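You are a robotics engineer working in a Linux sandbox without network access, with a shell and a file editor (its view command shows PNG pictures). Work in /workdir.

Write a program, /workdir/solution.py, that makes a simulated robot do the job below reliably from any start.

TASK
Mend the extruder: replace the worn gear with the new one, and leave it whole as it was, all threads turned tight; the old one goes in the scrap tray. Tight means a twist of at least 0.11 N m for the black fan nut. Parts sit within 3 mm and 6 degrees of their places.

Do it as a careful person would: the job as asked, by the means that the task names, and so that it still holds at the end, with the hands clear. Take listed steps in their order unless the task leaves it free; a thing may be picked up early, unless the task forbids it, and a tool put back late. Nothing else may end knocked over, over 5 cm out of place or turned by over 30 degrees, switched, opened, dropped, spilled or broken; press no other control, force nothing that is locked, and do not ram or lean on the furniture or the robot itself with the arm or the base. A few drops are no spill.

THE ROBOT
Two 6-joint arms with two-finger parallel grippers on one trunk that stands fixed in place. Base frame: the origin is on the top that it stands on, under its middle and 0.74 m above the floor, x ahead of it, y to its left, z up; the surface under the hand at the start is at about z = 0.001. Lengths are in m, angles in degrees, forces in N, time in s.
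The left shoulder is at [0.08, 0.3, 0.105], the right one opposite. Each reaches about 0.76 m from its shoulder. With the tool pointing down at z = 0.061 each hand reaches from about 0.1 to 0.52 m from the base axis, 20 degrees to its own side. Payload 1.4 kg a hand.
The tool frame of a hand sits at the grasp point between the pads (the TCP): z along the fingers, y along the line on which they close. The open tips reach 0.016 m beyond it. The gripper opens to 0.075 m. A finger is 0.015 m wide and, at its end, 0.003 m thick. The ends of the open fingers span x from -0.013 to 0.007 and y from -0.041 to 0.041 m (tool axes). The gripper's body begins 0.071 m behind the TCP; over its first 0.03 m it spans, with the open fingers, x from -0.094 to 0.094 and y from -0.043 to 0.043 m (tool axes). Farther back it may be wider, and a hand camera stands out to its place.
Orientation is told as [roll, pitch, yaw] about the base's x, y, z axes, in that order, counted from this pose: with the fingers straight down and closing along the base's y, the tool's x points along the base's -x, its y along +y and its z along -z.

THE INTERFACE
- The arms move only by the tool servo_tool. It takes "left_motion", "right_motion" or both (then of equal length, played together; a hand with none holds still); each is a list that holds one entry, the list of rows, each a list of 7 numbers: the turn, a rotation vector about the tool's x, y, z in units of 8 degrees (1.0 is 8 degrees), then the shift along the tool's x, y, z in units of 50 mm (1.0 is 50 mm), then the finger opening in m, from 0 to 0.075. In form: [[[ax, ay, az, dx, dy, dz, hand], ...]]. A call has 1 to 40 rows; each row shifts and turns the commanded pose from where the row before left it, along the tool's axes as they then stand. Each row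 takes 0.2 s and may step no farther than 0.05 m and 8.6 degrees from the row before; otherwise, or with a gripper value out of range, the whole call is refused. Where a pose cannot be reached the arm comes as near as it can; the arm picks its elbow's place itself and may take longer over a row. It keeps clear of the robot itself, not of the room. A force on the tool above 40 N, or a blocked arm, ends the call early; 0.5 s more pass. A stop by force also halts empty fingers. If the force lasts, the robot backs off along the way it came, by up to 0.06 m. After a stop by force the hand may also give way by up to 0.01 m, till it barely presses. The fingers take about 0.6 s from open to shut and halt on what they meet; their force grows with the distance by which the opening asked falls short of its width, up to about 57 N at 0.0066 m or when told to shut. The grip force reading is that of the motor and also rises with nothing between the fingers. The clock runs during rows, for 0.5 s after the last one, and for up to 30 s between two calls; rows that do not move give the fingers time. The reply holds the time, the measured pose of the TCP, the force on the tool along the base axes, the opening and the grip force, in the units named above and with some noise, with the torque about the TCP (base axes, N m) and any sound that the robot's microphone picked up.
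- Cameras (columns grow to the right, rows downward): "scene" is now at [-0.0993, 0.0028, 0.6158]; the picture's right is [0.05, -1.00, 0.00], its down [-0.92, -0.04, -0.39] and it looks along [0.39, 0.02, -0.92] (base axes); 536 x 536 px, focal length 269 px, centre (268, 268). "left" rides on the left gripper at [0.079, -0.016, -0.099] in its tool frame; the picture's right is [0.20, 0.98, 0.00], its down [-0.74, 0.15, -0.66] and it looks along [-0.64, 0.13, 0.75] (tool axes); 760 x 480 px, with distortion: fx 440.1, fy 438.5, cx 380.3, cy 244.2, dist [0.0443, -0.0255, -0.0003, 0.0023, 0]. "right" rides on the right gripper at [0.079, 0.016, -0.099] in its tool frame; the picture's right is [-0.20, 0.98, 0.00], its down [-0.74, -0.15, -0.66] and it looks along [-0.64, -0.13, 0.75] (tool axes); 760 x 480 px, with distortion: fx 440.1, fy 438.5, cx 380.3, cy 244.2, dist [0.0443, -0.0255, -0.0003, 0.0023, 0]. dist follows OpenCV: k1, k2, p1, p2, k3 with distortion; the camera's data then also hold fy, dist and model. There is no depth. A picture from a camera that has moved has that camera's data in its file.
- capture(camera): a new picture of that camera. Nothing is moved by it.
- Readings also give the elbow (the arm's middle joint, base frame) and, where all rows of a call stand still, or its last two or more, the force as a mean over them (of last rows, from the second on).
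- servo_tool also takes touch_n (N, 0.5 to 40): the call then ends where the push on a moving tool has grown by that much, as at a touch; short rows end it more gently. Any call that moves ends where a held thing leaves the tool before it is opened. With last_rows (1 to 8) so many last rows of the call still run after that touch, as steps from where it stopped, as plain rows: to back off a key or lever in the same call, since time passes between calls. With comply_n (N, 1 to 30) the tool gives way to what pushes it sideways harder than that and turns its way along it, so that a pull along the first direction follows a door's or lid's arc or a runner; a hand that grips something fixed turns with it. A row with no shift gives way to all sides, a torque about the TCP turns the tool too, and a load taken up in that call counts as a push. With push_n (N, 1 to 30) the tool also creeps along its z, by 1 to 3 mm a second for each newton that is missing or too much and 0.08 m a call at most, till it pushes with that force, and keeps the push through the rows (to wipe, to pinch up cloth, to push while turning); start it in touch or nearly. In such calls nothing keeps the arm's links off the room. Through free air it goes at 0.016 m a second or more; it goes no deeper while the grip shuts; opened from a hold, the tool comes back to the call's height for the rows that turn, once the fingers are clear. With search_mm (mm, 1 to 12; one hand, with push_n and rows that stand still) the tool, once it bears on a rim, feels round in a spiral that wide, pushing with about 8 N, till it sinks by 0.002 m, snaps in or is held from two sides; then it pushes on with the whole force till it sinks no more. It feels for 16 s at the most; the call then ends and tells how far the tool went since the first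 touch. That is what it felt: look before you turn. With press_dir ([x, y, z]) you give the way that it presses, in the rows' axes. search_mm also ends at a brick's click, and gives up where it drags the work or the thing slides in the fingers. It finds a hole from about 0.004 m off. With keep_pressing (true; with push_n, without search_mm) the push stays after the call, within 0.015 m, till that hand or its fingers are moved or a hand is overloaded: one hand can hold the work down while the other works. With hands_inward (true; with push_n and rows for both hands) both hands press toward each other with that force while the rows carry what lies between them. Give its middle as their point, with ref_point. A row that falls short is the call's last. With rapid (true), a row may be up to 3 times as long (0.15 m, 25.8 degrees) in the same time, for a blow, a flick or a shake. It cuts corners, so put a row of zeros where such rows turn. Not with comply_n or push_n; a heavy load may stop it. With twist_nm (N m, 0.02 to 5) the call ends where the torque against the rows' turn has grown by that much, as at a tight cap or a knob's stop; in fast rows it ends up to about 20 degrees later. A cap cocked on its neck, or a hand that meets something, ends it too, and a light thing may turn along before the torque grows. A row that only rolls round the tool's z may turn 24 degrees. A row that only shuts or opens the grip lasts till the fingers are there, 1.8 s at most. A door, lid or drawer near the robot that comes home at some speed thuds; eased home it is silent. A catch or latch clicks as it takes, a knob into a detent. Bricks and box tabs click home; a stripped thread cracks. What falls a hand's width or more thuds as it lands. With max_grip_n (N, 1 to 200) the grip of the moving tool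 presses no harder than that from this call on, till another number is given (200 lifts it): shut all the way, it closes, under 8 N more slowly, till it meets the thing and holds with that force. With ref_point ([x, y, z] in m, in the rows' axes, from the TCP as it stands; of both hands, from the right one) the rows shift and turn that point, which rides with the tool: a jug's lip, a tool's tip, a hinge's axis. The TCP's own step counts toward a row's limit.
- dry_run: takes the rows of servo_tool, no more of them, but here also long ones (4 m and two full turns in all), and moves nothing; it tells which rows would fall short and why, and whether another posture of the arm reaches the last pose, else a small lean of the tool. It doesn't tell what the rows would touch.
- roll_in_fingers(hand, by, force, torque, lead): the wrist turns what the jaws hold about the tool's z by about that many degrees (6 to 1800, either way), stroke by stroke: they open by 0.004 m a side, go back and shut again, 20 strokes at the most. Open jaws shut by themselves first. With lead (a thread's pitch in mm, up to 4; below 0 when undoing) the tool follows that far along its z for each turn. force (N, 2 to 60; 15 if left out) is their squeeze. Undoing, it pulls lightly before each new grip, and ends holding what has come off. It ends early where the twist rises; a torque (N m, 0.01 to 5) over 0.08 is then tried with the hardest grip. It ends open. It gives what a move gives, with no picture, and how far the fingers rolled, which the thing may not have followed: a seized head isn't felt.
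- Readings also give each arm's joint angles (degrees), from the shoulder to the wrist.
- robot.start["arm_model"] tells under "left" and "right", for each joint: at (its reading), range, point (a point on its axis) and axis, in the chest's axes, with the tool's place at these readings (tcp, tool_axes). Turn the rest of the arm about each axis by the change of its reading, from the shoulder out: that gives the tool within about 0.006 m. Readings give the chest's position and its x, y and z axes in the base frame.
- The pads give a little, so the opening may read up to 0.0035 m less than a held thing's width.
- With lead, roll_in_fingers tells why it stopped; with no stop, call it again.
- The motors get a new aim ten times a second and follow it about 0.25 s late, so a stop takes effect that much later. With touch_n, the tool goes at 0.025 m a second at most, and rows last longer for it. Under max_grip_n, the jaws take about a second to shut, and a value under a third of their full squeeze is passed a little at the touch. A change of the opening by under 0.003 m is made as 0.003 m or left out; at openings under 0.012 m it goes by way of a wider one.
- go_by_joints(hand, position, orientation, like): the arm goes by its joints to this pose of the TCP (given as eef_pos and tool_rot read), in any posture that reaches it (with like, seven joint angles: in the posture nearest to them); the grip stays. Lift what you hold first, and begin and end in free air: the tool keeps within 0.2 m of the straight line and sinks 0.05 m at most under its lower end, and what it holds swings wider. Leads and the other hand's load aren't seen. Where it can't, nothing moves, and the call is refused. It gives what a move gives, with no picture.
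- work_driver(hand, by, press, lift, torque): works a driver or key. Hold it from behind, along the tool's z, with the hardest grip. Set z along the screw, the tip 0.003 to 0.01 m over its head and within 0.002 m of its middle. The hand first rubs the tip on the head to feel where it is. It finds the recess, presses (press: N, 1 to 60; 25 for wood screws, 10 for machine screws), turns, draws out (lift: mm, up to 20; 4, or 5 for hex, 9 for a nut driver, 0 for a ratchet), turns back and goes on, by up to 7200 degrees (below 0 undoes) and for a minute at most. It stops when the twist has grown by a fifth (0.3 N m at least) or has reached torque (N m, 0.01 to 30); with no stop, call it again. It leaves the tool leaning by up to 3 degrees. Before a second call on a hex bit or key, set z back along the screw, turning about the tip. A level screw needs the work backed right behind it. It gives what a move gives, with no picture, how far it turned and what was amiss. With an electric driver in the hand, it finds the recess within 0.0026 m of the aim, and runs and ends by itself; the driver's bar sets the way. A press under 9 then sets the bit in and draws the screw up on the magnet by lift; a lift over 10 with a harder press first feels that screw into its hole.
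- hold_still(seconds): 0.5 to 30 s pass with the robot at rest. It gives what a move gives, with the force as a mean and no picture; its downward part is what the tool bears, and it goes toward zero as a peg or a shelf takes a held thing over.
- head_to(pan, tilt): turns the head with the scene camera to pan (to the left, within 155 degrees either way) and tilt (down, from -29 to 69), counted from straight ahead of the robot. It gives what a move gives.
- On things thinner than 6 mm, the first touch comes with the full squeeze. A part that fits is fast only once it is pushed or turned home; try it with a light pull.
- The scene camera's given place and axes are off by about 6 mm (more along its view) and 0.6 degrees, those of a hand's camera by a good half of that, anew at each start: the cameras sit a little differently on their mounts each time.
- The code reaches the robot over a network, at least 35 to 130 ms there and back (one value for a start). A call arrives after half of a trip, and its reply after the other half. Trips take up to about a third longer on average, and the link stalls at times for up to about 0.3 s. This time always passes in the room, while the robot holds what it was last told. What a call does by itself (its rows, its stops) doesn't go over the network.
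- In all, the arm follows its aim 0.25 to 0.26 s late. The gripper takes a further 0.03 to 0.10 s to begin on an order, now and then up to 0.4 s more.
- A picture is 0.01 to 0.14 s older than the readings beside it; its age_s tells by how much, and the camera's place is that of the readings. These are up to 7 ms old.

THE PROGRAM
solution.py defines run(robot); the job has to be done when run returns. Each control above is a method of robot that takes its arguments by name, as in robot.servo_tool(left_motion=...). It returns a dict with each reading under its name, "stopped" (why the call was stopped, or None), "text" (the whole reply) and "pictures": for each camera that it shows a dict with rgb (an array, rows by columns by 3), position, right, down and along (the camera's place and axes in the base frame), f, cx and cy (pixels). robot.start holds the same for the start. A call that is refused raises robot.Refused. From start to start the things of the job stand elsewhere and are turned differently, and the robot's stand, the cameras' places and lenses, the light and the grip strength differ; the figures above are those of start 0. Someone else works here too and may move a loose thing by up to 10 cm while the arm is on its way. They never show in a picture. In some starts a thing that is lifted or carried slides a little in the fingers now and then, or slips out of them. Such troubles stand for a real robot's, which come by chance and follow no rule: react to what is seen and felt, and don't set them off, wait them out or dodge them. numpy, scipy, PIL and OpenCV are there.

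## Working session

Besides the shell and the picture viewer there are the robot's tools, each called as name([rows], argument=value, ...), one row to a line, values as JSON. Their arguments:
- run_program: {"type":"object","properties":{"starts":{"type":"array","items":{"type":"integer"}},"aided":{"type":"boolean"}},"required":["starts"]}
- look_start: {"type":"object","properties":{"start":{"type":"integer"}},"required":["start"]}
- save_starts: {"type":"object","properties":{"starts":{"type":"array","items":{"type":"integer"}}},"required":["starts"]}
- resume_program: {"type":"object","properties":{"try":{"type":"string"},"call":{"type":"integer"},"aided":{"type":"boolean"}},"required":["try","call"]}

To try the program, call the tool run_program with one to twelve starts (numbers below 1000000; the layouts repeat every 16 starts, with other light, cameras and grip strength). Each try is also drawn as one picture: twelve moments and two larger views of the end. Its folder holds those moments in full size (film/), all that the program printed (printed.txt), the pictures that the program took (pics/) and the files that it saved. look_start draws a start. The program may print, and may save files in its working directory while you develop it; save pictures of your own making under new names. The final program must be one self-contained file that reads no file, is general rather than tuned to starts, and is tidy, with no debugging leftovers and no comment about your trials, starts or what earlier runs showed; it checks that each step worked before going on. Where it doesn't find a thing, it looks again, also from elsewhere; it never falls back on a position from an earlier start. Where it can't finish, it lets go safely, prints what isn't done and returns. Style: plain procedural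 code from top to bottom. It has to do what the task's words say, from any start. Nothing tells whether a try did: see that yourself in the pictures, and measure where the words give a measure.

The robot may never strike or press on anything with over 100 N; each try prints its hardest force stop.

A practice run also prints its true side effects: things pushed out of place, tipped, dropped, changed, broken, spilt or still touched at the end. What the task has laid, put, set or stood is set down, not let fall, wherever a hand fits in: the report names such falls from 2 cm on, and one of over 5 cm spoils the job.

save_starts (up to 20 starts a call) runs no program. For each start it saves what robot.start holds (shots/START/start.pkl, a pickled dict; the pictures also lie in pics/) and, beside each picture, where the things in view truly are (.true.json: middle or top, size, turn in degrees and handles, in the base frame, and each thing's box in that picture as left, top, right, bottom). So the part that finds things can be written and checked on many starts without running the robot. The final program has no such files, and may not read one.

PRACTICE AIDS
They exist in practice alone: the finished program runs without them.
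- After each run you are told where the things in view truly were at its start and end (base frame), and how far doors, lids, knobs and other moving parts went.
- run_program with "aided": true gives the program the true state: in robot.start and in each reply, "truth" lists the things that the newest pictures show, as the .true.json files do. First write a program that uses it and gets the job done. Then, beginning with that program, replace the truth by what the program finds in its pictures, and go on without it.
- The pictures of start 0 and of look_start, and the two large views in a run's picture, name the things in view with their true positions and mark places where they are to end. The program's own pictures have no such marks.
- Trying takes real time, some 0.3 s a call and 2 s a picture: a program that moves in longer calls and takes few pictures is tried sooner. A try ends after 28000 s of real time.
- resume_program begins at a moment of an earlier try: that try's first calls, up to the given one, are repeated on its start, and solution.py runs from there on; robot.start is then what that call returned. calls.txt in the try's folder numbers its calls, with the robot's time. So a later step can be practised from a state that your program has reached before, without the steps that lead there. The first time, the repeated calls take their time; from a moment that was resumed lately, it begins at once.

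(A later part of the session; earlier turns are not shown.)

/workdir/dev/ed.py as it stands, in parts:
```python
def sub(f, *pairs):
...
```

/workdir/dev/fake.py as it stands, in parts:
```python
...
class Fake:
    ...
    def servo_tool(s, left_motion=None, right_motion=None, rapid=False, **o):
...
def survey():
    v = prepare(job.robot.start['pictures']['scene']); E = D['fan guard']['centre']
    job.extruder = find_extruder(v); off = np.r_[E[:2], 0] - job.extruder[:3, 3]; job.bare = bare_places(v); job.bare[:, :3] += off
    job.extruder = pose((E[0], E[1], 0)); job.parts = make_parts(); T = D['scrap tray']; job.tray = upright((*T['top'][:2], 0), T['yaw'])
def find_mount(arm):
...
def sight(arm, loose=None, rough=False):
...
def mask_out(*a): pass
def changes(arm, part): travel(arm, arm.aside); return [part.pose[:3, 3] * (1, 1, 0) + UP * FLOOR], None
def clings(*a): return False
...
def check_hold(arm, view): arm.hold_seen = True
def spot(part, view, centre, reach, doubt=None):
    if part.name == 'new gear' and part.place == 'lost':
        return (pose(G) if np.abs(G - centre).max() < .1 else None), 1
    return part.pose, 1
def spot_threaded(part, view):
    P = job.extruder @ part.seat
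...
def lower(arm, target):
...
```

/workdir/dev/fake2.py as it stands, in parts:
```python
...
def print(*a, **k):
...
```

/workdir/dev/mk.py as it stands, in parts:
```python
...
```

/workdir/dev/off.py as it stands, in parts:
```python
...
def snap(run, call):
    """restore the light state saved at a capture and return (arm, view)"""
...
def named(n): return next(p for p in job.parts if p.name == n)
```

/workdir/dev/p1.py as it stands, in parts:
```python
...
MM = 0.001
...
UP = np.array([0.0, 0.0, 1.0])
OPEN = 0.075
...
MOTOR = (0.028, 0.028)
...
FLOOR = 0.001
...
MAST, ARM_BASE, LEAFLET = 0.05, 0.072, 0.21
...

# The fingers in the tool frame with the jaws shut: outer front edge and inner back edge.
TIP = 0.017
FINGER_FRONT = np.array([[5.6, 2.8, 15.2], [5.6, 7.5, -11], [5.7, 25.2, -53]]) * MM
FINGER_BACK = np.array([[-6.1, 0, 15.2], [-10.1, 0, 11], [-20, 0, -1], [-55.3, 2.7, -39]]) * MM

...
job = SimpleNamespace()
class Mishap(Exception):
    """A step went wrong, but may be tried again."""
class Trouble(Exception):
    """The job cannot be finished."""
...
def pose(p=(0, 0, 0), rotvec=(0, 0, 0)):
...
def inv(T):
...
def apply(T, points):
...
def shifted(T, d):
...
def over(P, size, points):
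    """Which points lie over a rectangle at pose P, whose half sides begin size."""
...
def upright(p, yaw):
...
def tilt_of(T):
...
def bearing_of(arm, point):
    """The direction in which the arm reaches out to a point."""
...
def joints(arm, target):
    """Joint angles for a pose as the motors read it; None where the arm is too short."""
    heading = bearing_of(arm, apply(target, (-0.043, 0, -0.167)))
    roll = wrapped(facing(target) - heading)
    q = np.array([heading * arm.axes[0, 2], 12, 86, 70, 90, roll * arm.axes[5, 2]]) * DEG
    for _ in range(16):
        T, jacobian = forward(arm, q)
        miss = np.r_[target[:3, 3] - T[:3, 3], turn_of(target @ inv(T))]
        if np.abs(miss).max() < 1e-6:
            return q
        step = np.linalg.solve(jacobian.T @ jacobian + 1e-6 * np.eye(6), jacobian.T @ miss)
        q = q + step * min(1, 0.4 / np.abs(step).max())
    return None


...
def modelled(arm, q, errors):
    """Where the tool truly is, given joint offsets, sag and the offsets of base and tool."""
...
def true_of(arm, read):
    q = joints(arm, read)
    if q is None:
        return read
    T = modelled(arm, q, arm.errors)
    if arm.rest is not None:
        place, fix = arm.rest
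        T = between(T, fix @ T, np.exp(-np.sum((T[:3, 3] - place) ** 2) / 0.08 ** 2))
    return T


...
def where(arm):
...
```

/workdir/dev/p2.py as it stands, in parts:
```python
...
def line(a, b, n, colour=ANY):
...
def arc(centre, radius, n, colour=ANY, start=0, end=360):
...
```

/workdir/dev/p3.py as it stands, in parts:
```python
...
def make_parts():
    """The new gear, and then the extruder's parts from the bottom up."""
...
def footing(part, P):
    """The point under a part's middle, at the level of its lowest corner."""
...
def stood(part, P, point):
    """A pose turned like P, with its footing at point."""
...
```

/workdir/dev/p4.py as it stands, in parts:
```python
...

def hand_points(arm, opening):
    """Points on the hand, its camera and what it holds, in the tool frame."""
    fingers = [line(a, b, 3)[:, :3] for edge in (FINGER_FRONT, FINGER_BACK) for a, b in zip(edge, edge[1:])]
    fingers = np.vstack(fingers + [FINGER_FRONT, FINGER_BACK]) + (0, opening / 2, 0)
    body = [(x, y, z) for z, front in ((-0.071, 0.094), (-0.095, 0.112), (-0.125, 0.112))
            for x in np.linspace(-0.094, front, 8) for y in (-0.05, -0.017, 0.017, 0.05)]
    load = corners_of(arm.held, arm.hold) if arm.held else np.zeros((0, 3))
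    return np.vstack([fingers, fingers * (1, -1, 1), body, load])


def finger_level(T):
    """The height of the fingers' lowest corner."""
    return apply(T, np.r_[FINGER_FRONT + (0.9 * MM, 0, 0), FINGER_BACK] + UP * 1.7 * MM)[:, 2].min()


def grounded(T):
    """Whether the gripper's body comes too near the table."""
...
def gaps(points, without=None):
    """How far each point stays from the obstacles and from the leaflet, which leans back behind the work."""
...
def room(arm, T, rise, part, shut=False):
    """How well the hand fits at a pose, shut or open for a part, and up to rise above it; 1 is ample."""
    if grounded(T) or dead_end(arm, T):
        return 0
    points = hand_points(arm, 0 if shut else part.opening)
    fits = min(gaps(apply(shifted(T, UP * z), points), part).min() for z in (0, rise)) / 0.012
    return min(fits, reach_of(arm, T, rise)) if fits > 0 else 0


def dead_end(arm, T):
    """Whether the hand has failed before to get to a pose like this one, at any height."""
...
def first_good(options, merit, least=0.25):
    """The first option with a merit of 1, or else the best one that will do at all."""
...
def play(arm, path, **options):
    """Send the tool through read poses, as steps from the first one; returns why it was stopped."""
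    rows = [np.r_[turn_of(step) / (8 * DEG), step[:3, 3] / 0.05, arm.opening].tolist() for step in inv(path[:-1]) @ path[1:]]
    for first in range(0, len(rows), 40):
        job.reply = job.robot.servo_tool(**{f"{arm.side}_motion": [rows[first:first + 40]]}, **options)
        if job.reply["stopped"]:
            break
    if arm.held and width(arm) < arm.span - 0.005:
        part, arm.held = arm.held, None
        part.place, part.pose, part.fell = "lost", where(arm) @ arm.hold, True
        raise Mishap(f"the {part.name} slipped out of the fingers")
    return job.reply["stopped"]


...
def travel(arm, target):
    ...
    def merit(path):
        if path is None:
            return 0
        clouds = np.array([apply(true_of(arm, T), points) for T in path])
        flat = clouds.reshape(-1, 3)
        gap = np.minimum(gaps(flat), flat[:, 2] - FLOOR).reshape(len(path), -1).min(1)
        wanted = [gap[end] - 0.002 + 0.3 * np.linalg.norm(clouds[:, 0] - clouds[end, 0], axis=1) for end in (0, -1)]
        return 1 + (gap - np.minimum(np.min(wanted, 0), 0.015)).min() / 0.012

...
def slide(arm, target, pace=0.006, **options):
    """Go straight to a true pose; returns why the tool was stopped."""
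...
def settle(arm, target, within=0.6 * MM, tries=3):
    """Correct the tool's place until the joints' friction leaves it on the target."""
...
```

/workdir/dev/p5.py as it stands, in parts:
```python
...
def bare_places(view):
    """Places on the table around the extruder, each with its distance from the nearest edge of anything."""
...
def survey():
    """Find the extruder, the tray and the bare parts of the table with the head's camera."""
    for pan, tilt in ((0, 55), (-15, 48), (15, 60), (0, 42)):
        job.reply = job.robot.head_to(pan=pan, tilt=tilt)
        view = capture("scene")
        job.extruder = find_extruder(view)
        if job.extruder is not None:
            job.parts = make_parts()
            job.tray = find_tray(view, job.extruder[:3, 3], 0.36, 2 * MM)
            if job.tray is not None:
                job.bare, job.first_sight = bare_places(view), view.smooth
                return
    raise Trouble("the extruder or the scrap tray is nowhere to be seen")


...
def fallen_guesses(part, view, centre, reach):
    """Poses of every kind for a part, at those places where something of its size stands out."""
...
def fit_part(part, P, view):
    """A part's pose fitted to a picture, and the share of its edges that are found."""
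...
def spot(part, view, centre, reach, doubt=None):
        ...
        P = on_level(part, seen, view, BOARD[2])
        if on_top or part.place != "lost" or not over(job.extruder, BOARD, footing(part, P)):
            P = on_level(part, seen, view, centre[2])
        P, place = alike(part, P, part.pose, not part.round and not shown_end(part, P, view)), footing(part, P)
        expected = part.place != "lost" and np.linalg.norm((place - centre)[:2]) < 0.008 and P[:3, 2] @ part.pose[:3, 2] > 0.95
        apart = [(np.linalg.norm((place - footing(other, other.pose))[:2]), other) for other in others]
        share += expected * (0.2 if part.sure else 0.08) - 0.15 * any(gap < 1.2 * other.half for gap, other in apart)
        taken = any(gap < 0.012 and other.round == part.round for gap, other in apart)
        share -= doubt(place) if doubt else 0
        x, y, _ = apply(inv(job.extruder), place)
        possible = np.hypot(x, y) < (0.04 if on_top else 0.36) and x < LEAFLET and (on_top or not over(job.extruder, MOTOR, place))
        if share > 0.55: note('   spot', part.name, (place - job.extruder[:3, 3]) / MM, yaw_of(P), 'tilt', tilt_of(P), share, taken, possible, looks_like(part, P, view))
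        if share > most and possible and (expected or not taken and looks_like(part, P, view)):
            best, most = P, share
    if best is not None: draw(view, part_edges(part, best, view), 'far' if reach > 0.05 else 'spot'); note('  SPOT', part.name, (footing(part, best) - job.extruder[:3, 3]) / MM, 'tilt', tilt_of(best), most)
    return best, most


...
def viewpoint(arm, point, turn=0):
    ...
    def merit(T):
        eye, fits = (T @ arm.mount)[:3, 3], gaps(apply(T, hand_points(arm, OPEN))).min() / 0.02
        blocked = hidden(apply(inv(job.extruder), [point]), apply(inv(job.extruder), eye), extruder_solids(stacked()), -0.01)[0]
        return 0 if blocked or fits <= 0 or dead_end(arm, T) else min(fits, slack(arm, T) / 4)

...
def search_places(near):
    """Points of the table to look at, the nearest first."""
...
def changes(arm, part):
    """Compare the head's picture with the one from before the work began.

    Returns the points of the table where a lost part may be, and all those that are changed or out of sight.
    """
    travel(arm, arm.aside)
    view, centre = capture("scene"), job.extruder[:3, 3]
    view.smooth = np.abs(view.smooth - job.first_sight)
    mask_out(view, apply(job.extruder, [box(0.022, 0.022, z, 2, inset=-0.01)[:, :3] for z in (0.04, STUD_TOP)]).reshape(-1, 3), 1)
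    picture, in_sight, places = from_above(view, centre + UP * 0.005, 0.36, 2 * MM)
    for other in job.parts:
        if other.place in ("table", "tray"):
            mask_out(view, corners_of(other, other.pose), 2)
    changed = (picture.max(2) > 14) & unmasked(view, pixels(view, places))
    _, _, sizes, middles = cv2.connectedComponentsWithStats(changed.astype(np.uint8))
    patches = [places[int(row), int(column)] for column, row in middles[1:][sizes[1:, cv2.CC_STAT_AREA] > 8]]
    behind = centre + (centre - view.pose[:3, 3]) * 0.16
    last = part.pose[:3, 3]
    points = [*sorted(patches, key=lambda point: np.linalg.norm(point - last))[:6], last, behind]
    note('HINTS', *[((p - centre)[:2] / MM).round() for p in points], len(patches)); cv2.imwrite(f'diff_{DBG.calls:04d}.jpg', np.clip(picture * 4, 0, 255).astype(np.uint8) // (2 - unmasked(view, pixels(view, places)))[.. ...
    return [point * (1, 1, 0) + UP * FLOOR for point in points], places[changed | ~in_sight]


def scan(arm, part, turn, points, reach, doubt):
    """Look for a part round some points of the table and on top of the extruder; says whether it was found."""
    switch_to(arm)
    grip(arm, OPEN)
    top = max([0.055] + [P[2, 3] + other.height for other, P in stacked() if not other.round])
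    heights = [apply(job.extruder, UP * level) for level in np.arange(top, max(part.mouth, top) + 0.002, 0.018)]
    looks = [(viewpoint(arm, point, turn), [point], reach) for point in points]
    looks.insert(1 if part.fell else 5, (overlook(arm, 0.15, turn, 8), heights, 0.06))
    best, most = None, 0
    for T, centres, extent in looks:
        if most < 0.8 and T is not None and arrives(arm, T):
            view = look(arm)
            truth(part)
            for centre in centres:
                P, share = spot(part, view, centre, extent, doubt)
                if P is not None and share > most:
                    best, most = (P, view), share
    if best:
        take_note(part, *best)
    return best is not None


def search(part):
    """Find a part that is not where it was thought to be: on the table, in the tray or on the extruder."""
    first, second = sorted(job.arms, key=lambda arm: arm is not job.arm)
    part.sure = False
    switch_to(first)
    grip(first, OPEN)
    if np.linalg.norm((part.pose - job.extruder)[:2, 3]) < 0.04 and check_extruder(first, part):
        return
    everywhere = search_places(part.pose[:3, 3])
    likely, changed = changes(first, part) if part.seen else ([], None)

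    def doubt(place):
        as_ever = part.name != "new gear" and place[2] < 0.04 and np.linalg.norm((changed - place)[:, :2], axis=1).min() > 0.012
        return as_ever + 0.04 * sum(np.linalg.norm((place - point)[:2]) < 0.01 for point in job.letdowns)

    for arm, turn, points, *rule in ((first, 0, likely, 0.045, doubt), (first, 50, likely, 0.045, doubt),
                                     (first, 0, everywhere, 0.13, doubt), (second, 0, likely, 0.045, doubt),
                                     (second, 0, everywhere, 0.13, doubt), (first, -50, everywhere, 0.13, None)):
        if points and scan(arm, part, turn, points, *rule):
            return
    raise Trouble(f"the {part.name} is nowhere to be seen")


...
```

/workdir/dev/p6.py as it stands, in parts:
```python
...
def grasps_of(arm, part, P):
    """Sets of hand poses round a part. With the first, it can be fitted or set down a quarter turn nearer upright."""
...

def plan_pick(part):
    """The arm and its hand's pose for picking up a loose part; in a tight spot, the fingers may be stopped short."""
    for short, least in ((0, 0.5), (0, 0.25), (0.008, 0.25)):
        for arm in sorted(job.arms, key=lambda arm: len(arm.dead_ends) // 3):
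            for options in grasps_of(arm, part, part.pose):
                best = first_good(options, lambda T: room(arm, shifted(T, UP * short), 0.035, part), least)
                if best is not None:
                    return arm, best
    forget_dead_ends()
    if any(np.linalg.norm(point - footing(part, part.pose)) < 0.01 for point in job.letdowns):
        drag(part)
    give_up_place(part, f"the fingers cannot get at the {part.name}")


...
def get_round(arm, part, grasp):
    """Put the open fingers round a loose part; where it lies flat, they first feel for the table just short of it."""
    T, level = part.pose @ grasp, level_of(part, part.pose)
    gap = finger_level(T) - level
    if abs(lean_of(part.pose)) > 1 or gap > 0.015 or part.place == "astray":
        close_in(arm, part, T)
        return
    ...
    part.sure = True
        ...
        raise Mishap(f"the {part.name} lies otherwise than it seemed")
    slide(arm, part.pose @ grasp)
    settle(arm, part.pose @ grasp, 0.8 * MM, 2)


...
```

View /workdir/pics/m.png

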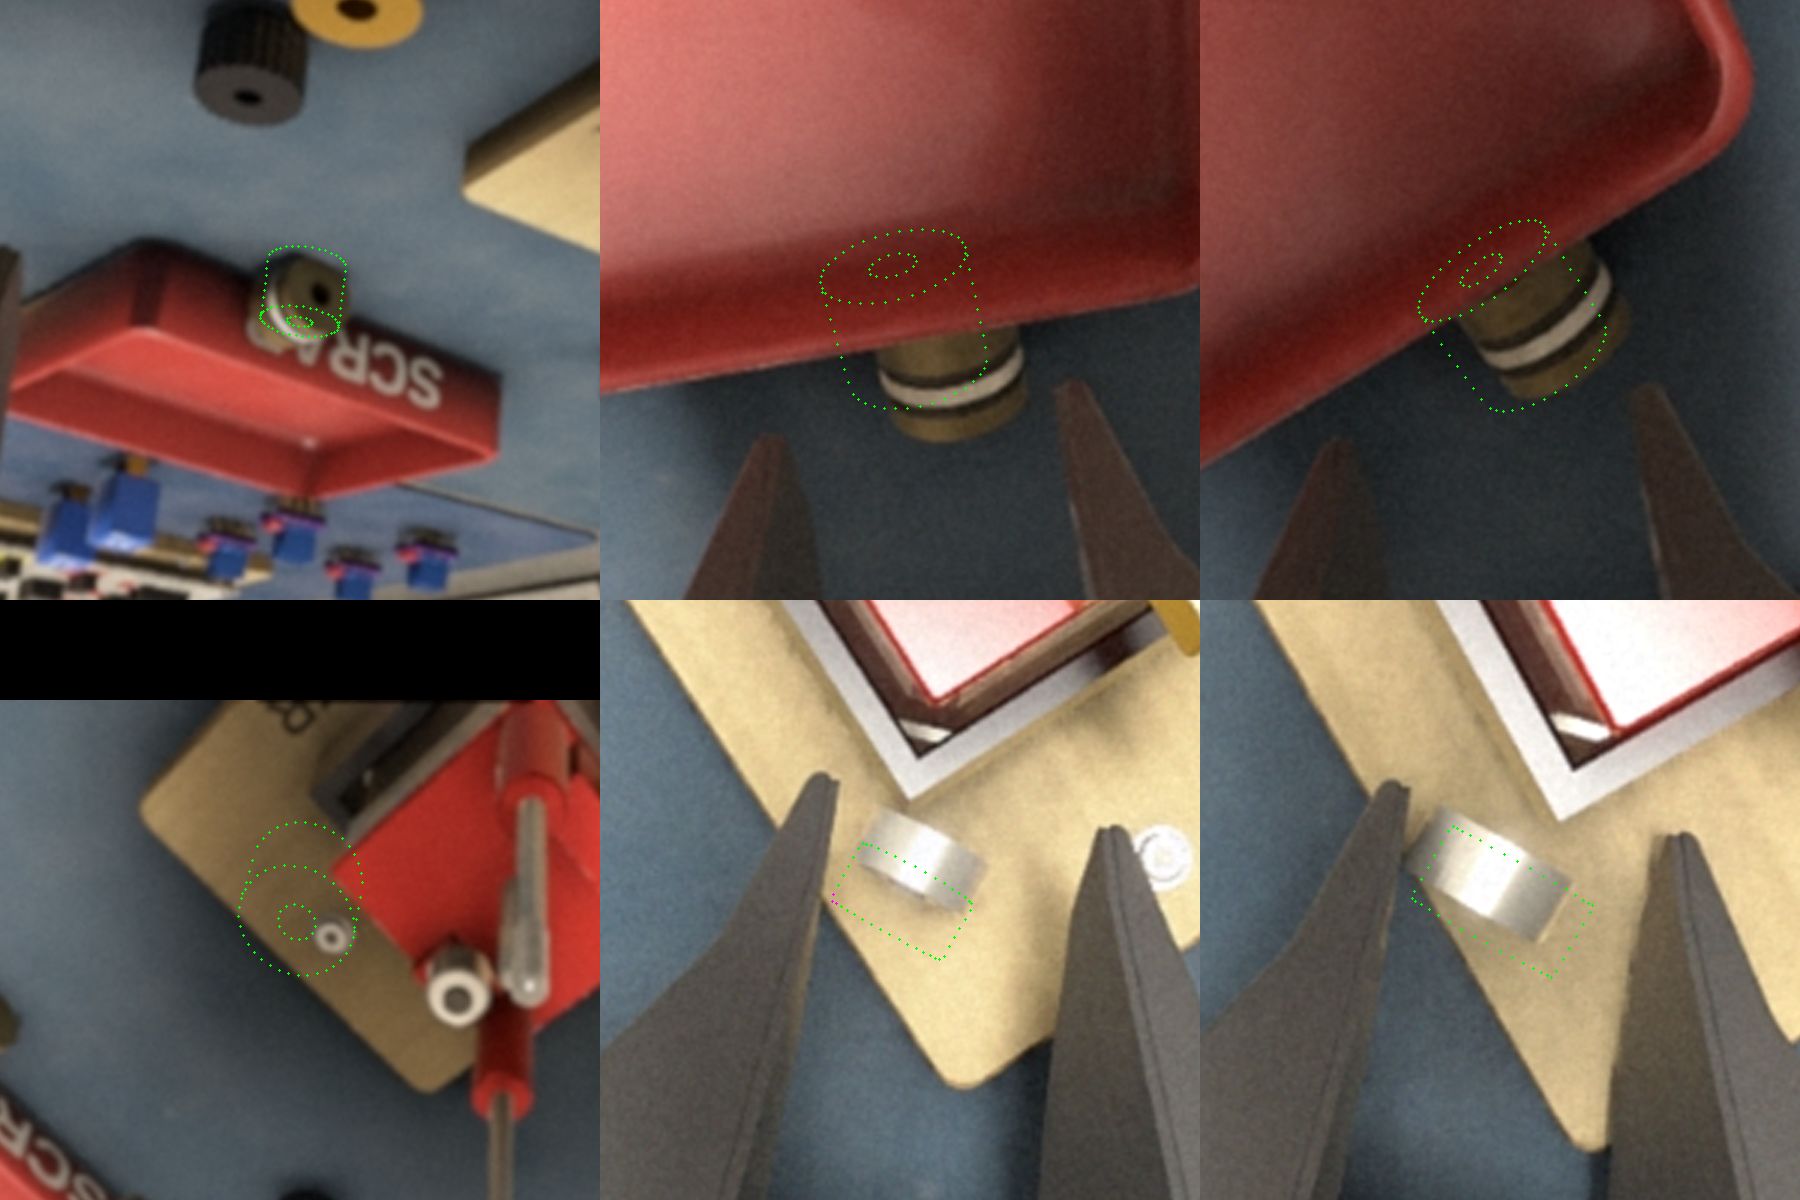

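```bash
cd /workdir/dev && grep -E "^\[(470|524) " ../runs/018_start124/log.txt | cut -c1-150 | head -20; cat > t27.py <<'EOF'
from off import *
import off
off.draw=lambda *a:None
for run, call, name in (('018_start124',470,'bearing'),('018_start124',524,'bearing')):
    arm, view = snap(run, call); part = named(name)
    c = footing(part, part.pose)
    for g in [stood(part, part.pose, c), *fallen_guesses(part, view, c, .04)]:
        P, s = fit_part(part, g, view); print(call, (apply(P, part.middle)-job.extruder[:3,3])/MM, round(tilt_of(P)), round(s,2))
EOF
python3 t27.py
```

```text
[470 836]    spot bearing [25.68 30.    6.98] 3.51 tilt 90.0 0.554 False True True
[470 836]    spot bearing [20.69 27.3   6.38] 3.184 tilt 90.0 0.937 False False True
[470 836]      truth shaft bearing [28.  31.5 14. ] 120.0 90
[470 836] MISHAP the bearing is not where it was
[524 958]    spot bearing [27.12 24.05 12.2 ] 2.987 tilt 90.0 0.745 False False True
[524 958]      truth shaft bearing [33.  26.5 14. ] 120.0 90
[524 958] MISHAP the bearing is not where it was
470 [25.65 30.   14.48] 90 0.47
470 [ 1.25  3.89 11.08] 0 0.0
470 [18.06 27.8  10.73] 0 0.27
470 [23.59 29.72 17.51] 33 0.22
470 [ 3.2   7.79 14.79] 35 -0.04
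470 [24.67 27.66 16.08] 63 0.19
470 [ 8.4   4.54 15.78] 62 -0.04
470 [20.39 27.25 11.35] 90 0.86
470 [-0.05 15.59 14.81] 90 0.0
524 [27.12 24.04 20.13] 90 0.55
524 [42.17 43.33 16.42] 0 0.19
524 [41.29 38.95 19.71] 0 0.2
524 [ 6.17  9.55 19.9 ] 35 -0.04
524 [ 2.27  9.55 19.9 ] 35 -0.04
524 [ 8.12  9.55 20.9 ] 62 -0.04
524 [ 3.57  8.25 20.9 ] 62 -0.04
524 [ 4.87  6.3  19.92] 90 0.0
524 [14.62  3.7  19.92] 90 0.0
```

```bash
cd /workdir/dev && cat > _e.py <<'EOF'
from ed import sub
sub('p1.py',
 ('''    q = joints(arm, read)
    if q is None:
        return read
    T = modelled(arm, q, arm.errors)
''', '''    for inward in (0, 0.1):
        near = shifted(read, (arm.points[1] - read[:3, 3]) * inward)
        q = joints(arm, near)
        if q is not None:
            break
    else:
        return read
    T = read @ inv(near) @ modelled(arm, q, arm.errors)
'''),
 ("apply(target, (-0.043, 0, -0.167))", "apply(target, WRIST)"),
 ("TIP = 0.017\n", "TIP = 0.017\nWRIST = (-0.043, 0, -0.167)\n"),
 ("# The fingers in the tool frame with the jaws shut: outer front edge and inner back edge.", "# The hand in the tool frame: fingertips, wrist, and a shut finger's outer front edge and inner back edge."),
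)
sub('p4.py',
 ('''def hand_points(arm, opening):
    """Points on the hand, its camera and what it holds, in the tool frame."""
''', '''def hand_points(arm, opening):
    """Points on the hand, its camera and what it holds, in the tool frame."""
'''),
 ('''def finger_level(T):''', '''def wrist_points(arm, T):
    """Points on the wrist's motor, which stands out away from the shoulder, at a pose of the hand."""
    across = apply(upright((0, 0, 0), bearing_of(arm, apply(T, WRIST))), (0, 1, 0))
    outward = np.cross(T[:3, 2], across)
    outward /= np.linalg.norm(outward)
    ring = apply(T, WRIST) + arc((0, 0, 0), 0.034, 8)[:, :2] @ [across, np.cross(outward, across)]
    return np.vstack([ring + outward * length for length in (0, 0.045, 0.09)])


def cloud(arm, T, points):
    return np.r_[apply(T, points), wrist_points(arm, T)]


def finger_level(T):'''),
 ('''    if grounded(T) or dead_end(arm, T):
        return 0
    points = hand_points(arm, 0 if shut else part.opening)
    fits = min(gaps(apply(shifted(T, UP * z), points), part).min() for z in (0, rise)) / 0.012
''', '''    if grounded(T) or dead_end(arm, T) or wrist_points(arm, T)[:, 2].min() < 0.03:
        return 0
    points = cloud(arm, T, hand_points(arm, 0 if shut else part.opening))
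    fits = gaps(np.r_[points, points + UP * rise], part).min() / 0.012
'''),
 ("clouds = np.array([apply(true_of(arm, T), points) for T in path])", "clouds = np.array([cloud(arm, true_of(arm, T), points) for T in path])"),
 ('''        job.reply = job.robot.servo_tool(**{f"{arm.side}_motion": [rows[first:first + 40]]}, **options)
''', '''        try:
            job.reply = job.robot.servo_tool(**{f"{arm.side}_motion": [rows[first:first + 40]]}, **options)
        except job.robot.Refused as refusal:
            raise Mishap(str(refusal)) from None
'''),
)
sub('p5.py',
 ("gaps(apply(T, hand_points(arm, OPEN))).min() / 0.02", "gaps(cloud(arm, T, hand_points(arm, OPEN))).min() / 0.02"),
 ("                job.bare, job.first_sight = bare_places(view), view.smooth\n", "                job.bare, job.first_sight, job.changed, job.unseen = bare_places(view), view.smooth, [], []\n"),
 ('''def spot(part, view, centre, reach, doubt=None):
    """The pose of a part that lies on about the level of centre, within reach of it, or None; and how well it fits.

    doubt tells how much speaks against a place.
    """''', '''def count_near(points, place):
    return np.sum(np.linalg.norm(np.reshape(points, (-1, 3))[:, :2] - place[:2], axis=1) < 0.012)


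def doubt(part, place):
    """How much speaks against a lost part being at a place; only the new gear can be where nothing has changed."""
    letdowns = 0.04 * count_near(job.letdowns, place)
    if place[2] < 0.04 and count_near(job.changed, place):
        return letdowns - 0.08
    if part.name == "new gear":
        return letdowns
    return letdowns + (0.05 if place[2] > 0.04 or count_near(job.unseen, place) else 1)


def spot(part, view, centre, reach, wary=False):
    """The pose of a part that lies on about the level of centre, within reach of it, or None; and how well it fits."""'''),
 ("        share -= doubt(place) if doubt else 0\n", "        share -= doubt(part, place) if wary else 0\n"),
 ("        possible = np.hypot(x, y) < (0.04 if on_top else 0.36) and x < LEAFLET and (on_top or not over(job.extruder, MOTOR, place))\n",
  "        in_motor = part.place == \"lost\" and not on_top and over(job.extruder, MOTOR, place)\n        possible = np.hypot(x, y) < (0.04 if on_top else 0.36) and x < LEAFLET and not in_motor\n"),
 ('''    """Compare the head's picture with the one from before the work began.

    Returns the points of the table where a lost part may be, and all those that are changed or out of sight.
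    """''', '''    """Compare the head's picture with the first one; returns the points of the table where a lost part may be."""'''),
 ("    return [point * (1, 1, 0) + UP * FLOOR for point in points], places[changed | ~in_sight]\n", "    job.changed, job.unseen = places[changed], places[~in_sight]\n    return [point * (1, 1, 0) + UP * FLOOR for point in points]\n"),
 ("def scan(arm, part, turn, points, reach, doubt):", "def scan(arm, part, turn, points, reach, wary=True):"),
 ("P, share = spot(part, view, centre, extent, doubt)", "P, share = spot(part, view, centre, extent, wary)"),
 ('''    everywhere = search_places(part.pose[:3, 3])
    likely, changed = changes(first, part) if part.seen else ([], None)

    def doubt(place):
        as_ever = part.name != "new gear" and place[2] < 0.04 and np.linalg.norm((changed - place)[:, :2], axis=1).min() > 0.012
        return as_ever + 0.04 * sum(np.linalg.norm((place - point)[:2]) < 0.01 for point in job.letdowns)

    for arm, turn, points, *rule in ((first, 0, likely, 0.045, doubt), (first, 50, likely, 0.045, doubt),
                                     (first, 0, everywhere, 0.13, doubt), (second, 0, likely, 0.045, doubt),
                                     (second, 0, everywhere, 0.13, doubt), (first, -50, everywhere, 0.13, None)):
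        if points and scan(arm, part, turn, points, *rule):
            return
    raise Trouble(f"the {part.name} is nowhere to be seen")
''', '''    likely = changes(first, part) if part.seen else [], 0.045
    everywhere = search_places(part.pose[:3, 3]), 0.13
    for arm, turn, (points, reach) in ((first, 0, likely), (first, 50, likely), (first, 0, everywhere),
                                       (second, 0, likely), (second, 0, everywhere)):
        if points and scan(arm, part, turn, points, reach):
            return
    if not scan(first, part, -50, *everywhere, wary=False):
        raise Trouble(f"the {part.name} is nowhere to be seen")
'''),
)
sub('p6.py',
 ('''def plan_pick(part):
    """The arm and its hand's pose for picking up a loose part; in a tight spot, the fingers may be stopped short."""
    for short, least in ((0, 0.5), (0, 0.25), (0.008, 0.25)):
        for arm in sorted(job.arms, key=lambda arm: len(arm.dead_ends) // 3):
            for options in grasps_of(arm, part, part.pose):
                best = first_good(options, lambda T: room(arm, shifted(T, UP * short), 0.035, part), least)
''', '''def pick_merit(arm, part, T, short):
    """How well a pose does for a pick, with the fingers stopped short by so much; half if the view is barred."""
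    sight_line = line(apply(part.pose, part.middle), apply(T, CAMERA), 20)[2:, :3]
    fits = min(room(arm, shifted(T, UP * short), 0.035, part), 1)
    return fits * (0.45 if fits and gaps(sight_line, part).min() <= 0 else 1)


def plan_pick(part):
    """The arm and its hand's pose for picking up a loose part; in a tight spot, the fingers may be stopped short."""
    for short, least in ((0, 0.5), (0, 0.25), (0.008, 0.2)):
        for arm in sorted(job.arms, key=lambda arm: len(arm.dead_ends) // 3):
            for options in grasps_of(arm, part, part.pose):
                best = first_good(options, lambda T: pick_merit(arm, part, T, short), least)
'''),
 ("    if any(np.linalg.norm(point - footing(part, part.pose)) < 0.01 for point in job.letdowns):", "    if count_near(job.letdowns, footing(part, part.pose)):"),
 ('''    slide(arm, part.pose @ grasp)
    settle(arm, part.pose @ grasp, 0.8 * MM, 2)
''', '''    T, low = part.pose @ grasp, gap < 0.002
    if low:
        slide(arm, shifted(where(arm), UP * 0.005))
    slide(arm, shifted(T, UP * 0.0035 * low))
    settle(arm, shifted(T, UP * 0.0035 * low), 0.8 * MM, 2)
    if low:
        lower(arm, shifted(T, -UP * MM))
'''),
)
sub('p1.py', ("WRIST = (-0.043, 0, -0.167)\n", "WRIST, CAMERA = (-0.043, 0, -0.167), (0.079, 0, -0.099)\n"), ("fingertips, wrist, and a shut", "fingertips, wrist, camera, and a shut"))
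sub('fake.py', ("UP * FLOOR], None", "UP * FLOOR]"), ("job.parts = make_parts(); T =", "job.changed = job.unseen = []; job.parts = make_parts(); T ="))
EOF
python3 _e.py && sed -i 's/doubt=None/wary=False/' fake.py fake2.py && (time python3 fake.py "(0,3,4,7)" > /tmp/f1.txt 2>&1 &  python3 fake2.py "(1,4,8)" > /tmp/f2.txt 2>&1; wait); cat /tmp/f1.txt; cut -c1-110 /tmp/f2.txt | grep -v "down tilt 0 askew [0-9]$"; python3 t25.py | tail -3
```

```text
The extruder is mended.
0
   left
   sim 511s cpu 18s calls 252 pics 93 slack 2.6
   [(-55, 0), (-55, 0), (-50, 0), (0, 6), (0, 6), (0, 6), (0, 6), (5, 6), (5, 6), ('tray', 0)]
   [(0, 130), (50, 150), (-60, 110), (90, 190), (10, 190), (-70, -100), (-90, -20)]
The extruder is mended.
3
   left
   sim 468s cpu 15s calls 243 pics 85 slack 2.8
   [(-55, 6), (-55, 6), (-50, 6), (0, 6), (0, 6), (0, 6), (0, 6), (11, 12), (11, 6), ('tray', 12)]
   [(10, 130), (50, 120), (-50, 120), (40, 180), (90, 80), (-30, 190), (-140, 0)]
The extruder is mended.
4
   right
   sim 551s cpu 22s calls 261 pics 90 slack 2.7
   [(-55, 0), (-55, 0), (-50, 0), (0, 6), (0, 6), (0, 6), (0, 6), (108, 6), (108, 6), ('tray', 0)]
   [(10, -110), (50, -110), (-50, -120), (100, -80), (-80, 100), (-70, -190), (-90, 10), (-90, 50)]
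The extruder is mended.
7
   left
   sim 482s cpu 14s calls 244 pics 86 slack 4.3
   [(-55, 0), (-55, 0), (-50, 0), (0, 0), (0, 0), (0, 0), (0, 0), (32, 0), (32, 0), ('tray', 0)]
   [(-70, -110), (50, 120), (-10, -130), (-10, 130), (50, 180), (70, -100), (80, 100)]
The extruder is mended.
1 left sim 1090s cpu 44s calls 451 pics 158 slack 1.8
   FELL near nut tip 90 at [-23.  51.]
   FELL far nut tip 90 at [112. -47.]
   FELL fan guard tip 0 at [ -13. -120.]
   FELL fan tip 90 at [-102.   73.]
   FELL heat sink tip 90 at [-20. 168.]
   FELL cover tip 15 at [ 34. 194.]
   FELL bearing tip 90 at [ 22. -34.]
   SWITCH right
   bearing down tilt 180 askew -12
   SWITCH left
   heat sink down tilt 90 askew 0
   heat sink down tilt 0 askew 14
   fan down tilt 90 askew 0
   far nut down tilt 0 askew 10
   near nut down tilt 0 askew 10
The extruder is mended.
4 right sim 1146s cpu 42s calls 459 pics 171 slack 2.7
   FELL near nut tip 90 at [19. 34.]
   FELL far nut tip 0 at [-120.   37.]
   FELL fan guard tip 15 at [148.  36.]
   FELL fan tip 0 at [140. 106.]
   FELL heat sink tip 15 at [-109.   83.]
   FELL cover tip 180 at [ 116. -119.]
   FELL bearing tip 90 at [ -8. -63.]
   FELL new gear tip 90 at [ -39. -166.]
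   new gear down tilt 0 askew 10
   bearing down tilt 0 askew 12
   SWITCH left
   SWITCH right
   SWITCH left
   SWITCH right
   SWITCH left
   near nut down tilt 0 askew 10
   SWITCH right
The extruder is mended.
8 left sim 1181s cpu 75s calls 466 pics 174 slack 2.3
   FELL near nut tip 180 at [-6. 44.]
   FELL far nut tip 0 at [100. -74.]
   FELL fan guard tip 0 at [ -89. -274.]
   FELL fan tip 90 at [86. 55.]
   FELL heat sink tip 180 at [-125.  -95.]
   FELL cover tip 15 at [ 65. 233.]
   FELL bearing tip 180 at [-23. -44.]
   heat sink down tilt 90 askew 0
   heat sink down tilt 0 askew 14
   SWITCH right
   SWITCH left
   near nut down tilt 90 askew 10
   near nut down tilt 0 askew 10
(0.142, 0, 20, (0.01, 0)) -20 13.426607140376882 (array([59.69, 42.05, 37.67, 74.84, 87.81,  5.62]), np.float64(12.671386632187819)) [-0.  0. -0.]
(0.15, 30, 15, (0, 0)) -18 4.573664923529351 (array([ 60.53,  45.46,  29.14,  82.69,  80.25, -23.67]), np.float64(4.143205043178436)) [0. 0. 0.]
(0.15, -30, 15, (0, 0)) -22 16.463738818677996 (array([60.97, 36.81, 45.14, 71.8 , 95.34, 35.01]), np.float64(16.197706128436266)) [-0.  0. -0.]
real	1m9.537s
user	1m6.911s
sys	0m0.176s
```

```bash
cd /workdir && sed -i 's/return fits \* (0.45 if fits/return fits * (0.3 if fits/; s/with the fingers stopped short by so much; half if the view is barred/with the fingers stopped short by so much; badly if the view is barred/' dev/p6.py && python3 dev/mk.py final && awk 'length>124{print FILENAME": "FNR": "length": "$0}' solution.py | cut -c1-220; python3 -m pyflakes solution.py 2>&1 | head
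```

```text
1979 lines
solution.py: 380: 132:     return [arc(UP * foot, radius, n, colour, *lower), flanks(np.zeros(2), radius, foot, top, eye, int(n * length / 3) + 1, colour),
solution.py: 510: 126:             np.add.at(stamp, tuple(np.round([at[chosen].real, at[chosen].imag]).astype(int) % size), normals[chosen] ** order)
solution.py: 879: 125:     rows = [np.r_[turn_of(step) / (8 * DEG), step[:3, 3] / 0.05, arm.opening].tolist() for step in inv(path[:-1]) @ path[1:]]
solution.py: 943: 125:     routes = (route(arm, here, target, level, via) for via in ([], [overlook(arm, 0.17)]) for level in (0, 0.06, 0.15, 0.18))
solution.py: 1085: 126:             move, share = fit(view, finger_edges(width(arm)), view.pose, (4, 4, 4, 0.3, 0.3, 0.3), 36, (12, 9, 6, 4, 3, 2, 2))
solution.py: 1169: 126:     blob, yaws = (arc(part.middle, 9.5 * MM, 24), [0]) if part.round else (box(0.02, 0.02, part.height, 10), range(0, 90, 10))
solution.py: 1170: 129:     places = flat_matches(view, blob, centre, yaws, reach, part.half / 12 + 0.7 * MM, 5, 1.2 * part.half) if reach > 0.05 else []
solution.py: 1217: 127:         expected = part.place != "lost" and np.linalg.norm((place - centre)[:2]) < 0.008 and P[:3, 2] @ part.pose[:3, 2] > 0.95
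solution.py: 1243: 125:         seat = seat @ upright((0, 0, 0), yaw_of(inv(seat) @ part.pose) - wrapped(yaw_of(inv(seat) @ part.pose), part.period))
solution.py: 1281: 128:         blocked = hidden(apply(inv(job.extruder), [point]), apply(inv(job.extruder), eye), extruder_solids(stacked()), -0.01)[0]
solution.py: 1298: 130:     mask_out(view, apply(job.extruder, [box(0.022, 0.022, z, 2, inset=-0.01)[:, :3] for z in (0.04, STUD_TOP)]).reshape(-1, 3), 1)
solution.py: 1358: 131:         move, share = fit(view, part_edges(part, P, view), hinge, (1.5, 0.5, 2, 0.1, 4, 0.1 if part.round else 1), 0, (5, 3, 2, 2))
solution.py: 1397: 125:         part.grasp = first_good([(yaw, lean) for lean in LEANS for yaw in yaws], lambda grasp: seat_merit(arm, part, *grasp))
solution.py: 1401: 140:         part.leans = [lean for lean in sorted(LEANS, key=lambda lean: abs(lean - best)) if seat_merit(arm, part, yaw, lean) > 0.5] or [best]
solution.py: 1469: 132:         poses = (hand_pose(top, bearing_of(arm, top) + turn, lean) for lean in (0, 12, -12, 24, -24, 36, -36, 46) for turn in TURNS)
solution.py: 1521: 138:     side = hold[1, :3] * (1, 1, 0) if part.round and abs(hold[1, 2]) < 0.7 else hold[1, :3] * (abs(hold[1, :3]) == abs(hold[1, :3]).max())
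solution.py: 1831: 134:     return arm.hold_seen and abs(turned_by) < 20 and tilt_of(arm.hold) > 150 and reach_of(arm, T, part.clear - part.seat[2, 3]) > 0.25
solution.py: 1976: 126:         print(f"Stopped: {problem}. Not done:", ", ".join(f"{getattr(part, 'name', part)} to {goal}" for part, goal in to_do))
python3.13: No module named pyflakes
```

```bash
cd /workdir; python3 dev/mk.py final; wc -l solution.py; awk 'length>124 {print FILENAME": "FNR": "length}' solution.py; cat dev/mk.py; cat dev/ed.py
```

```text
1979 lines
1978 solution.py
solution.py: 380: 132
solution.py: 510: 126
solution.py: 879: 125
solution.py: 943: 125
solution.py: 1085: 126
solution.py: 1169: 126
solution.py: 1170: 129
solution.py: 1217: 127
solution.py: 1243: 125
solution.py: 1281: 128
solution.py: 1298: 130
solution.py: 1358: 131
solution.py: 1397: 125
solution.py: 1401: 140
solution.py: 1469: 132
solution.py: 1521: 138
solution.py: 1831: 134
solution.py: 1976: 126
#!/usr/bin/env python3
"""mk.py dev [extra.py] [run call]  |  mk.py final"""
import sys, re, base64, os
a = sys.argv[1:]
parts = [open(f'/workdir/dev/p{k}.py').read().rstrip('\n') for k in range(1, 7)]
src = '\n\n\n'.join(parts) + '\n'
if a[0] == 'final':
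    out = []
    for l in src.split('\n'):
        if re.match(r'\s*(if [^:]*: )?(note|draw|state|truth|checkpoint)\(', l) or 'Counting(' in l:
            continue
        out.append(l)
    src = '\n'.join(out)
    assert not re.search(r'\b(note|draw|state|truth|checkpoint)\(', src), re.search(r'.*\b(note|draw|state|truth|checkpoint)\(.*', src).group(0)
else:
    src += '\n\n' + open('/workdir/dev/dbg.py').read()
    rest = a[1:]
    if rest and rest[-1].isdigit():
        call, run = rest.pop(), rest.pop()
        src += f"\nRESUME_CALL={call}\nRESUME_STATE={base64.b64encode(open(f'/workdir/runs/{run}/state_{call}.pkl','rb').read())!r}\n"
    for e in rest:
        src += '\n\n' + open(f'/workdir/dev/{e}.py').read()
compile(src, 'solution.py', 'exec')
open('/workdir/solution.py', 'w').write(src)
print(len(src.split('\n')), 'lines')
def sub(f, *pairs):
    f = '/workdir/dev/' + f
    p=open(f).read()
    for a,b in pairs:
        assert p.count(a)==1, (f,a,p.count(a))
        p=p.replace(a,b)
    open(f,'w').write(p)
```

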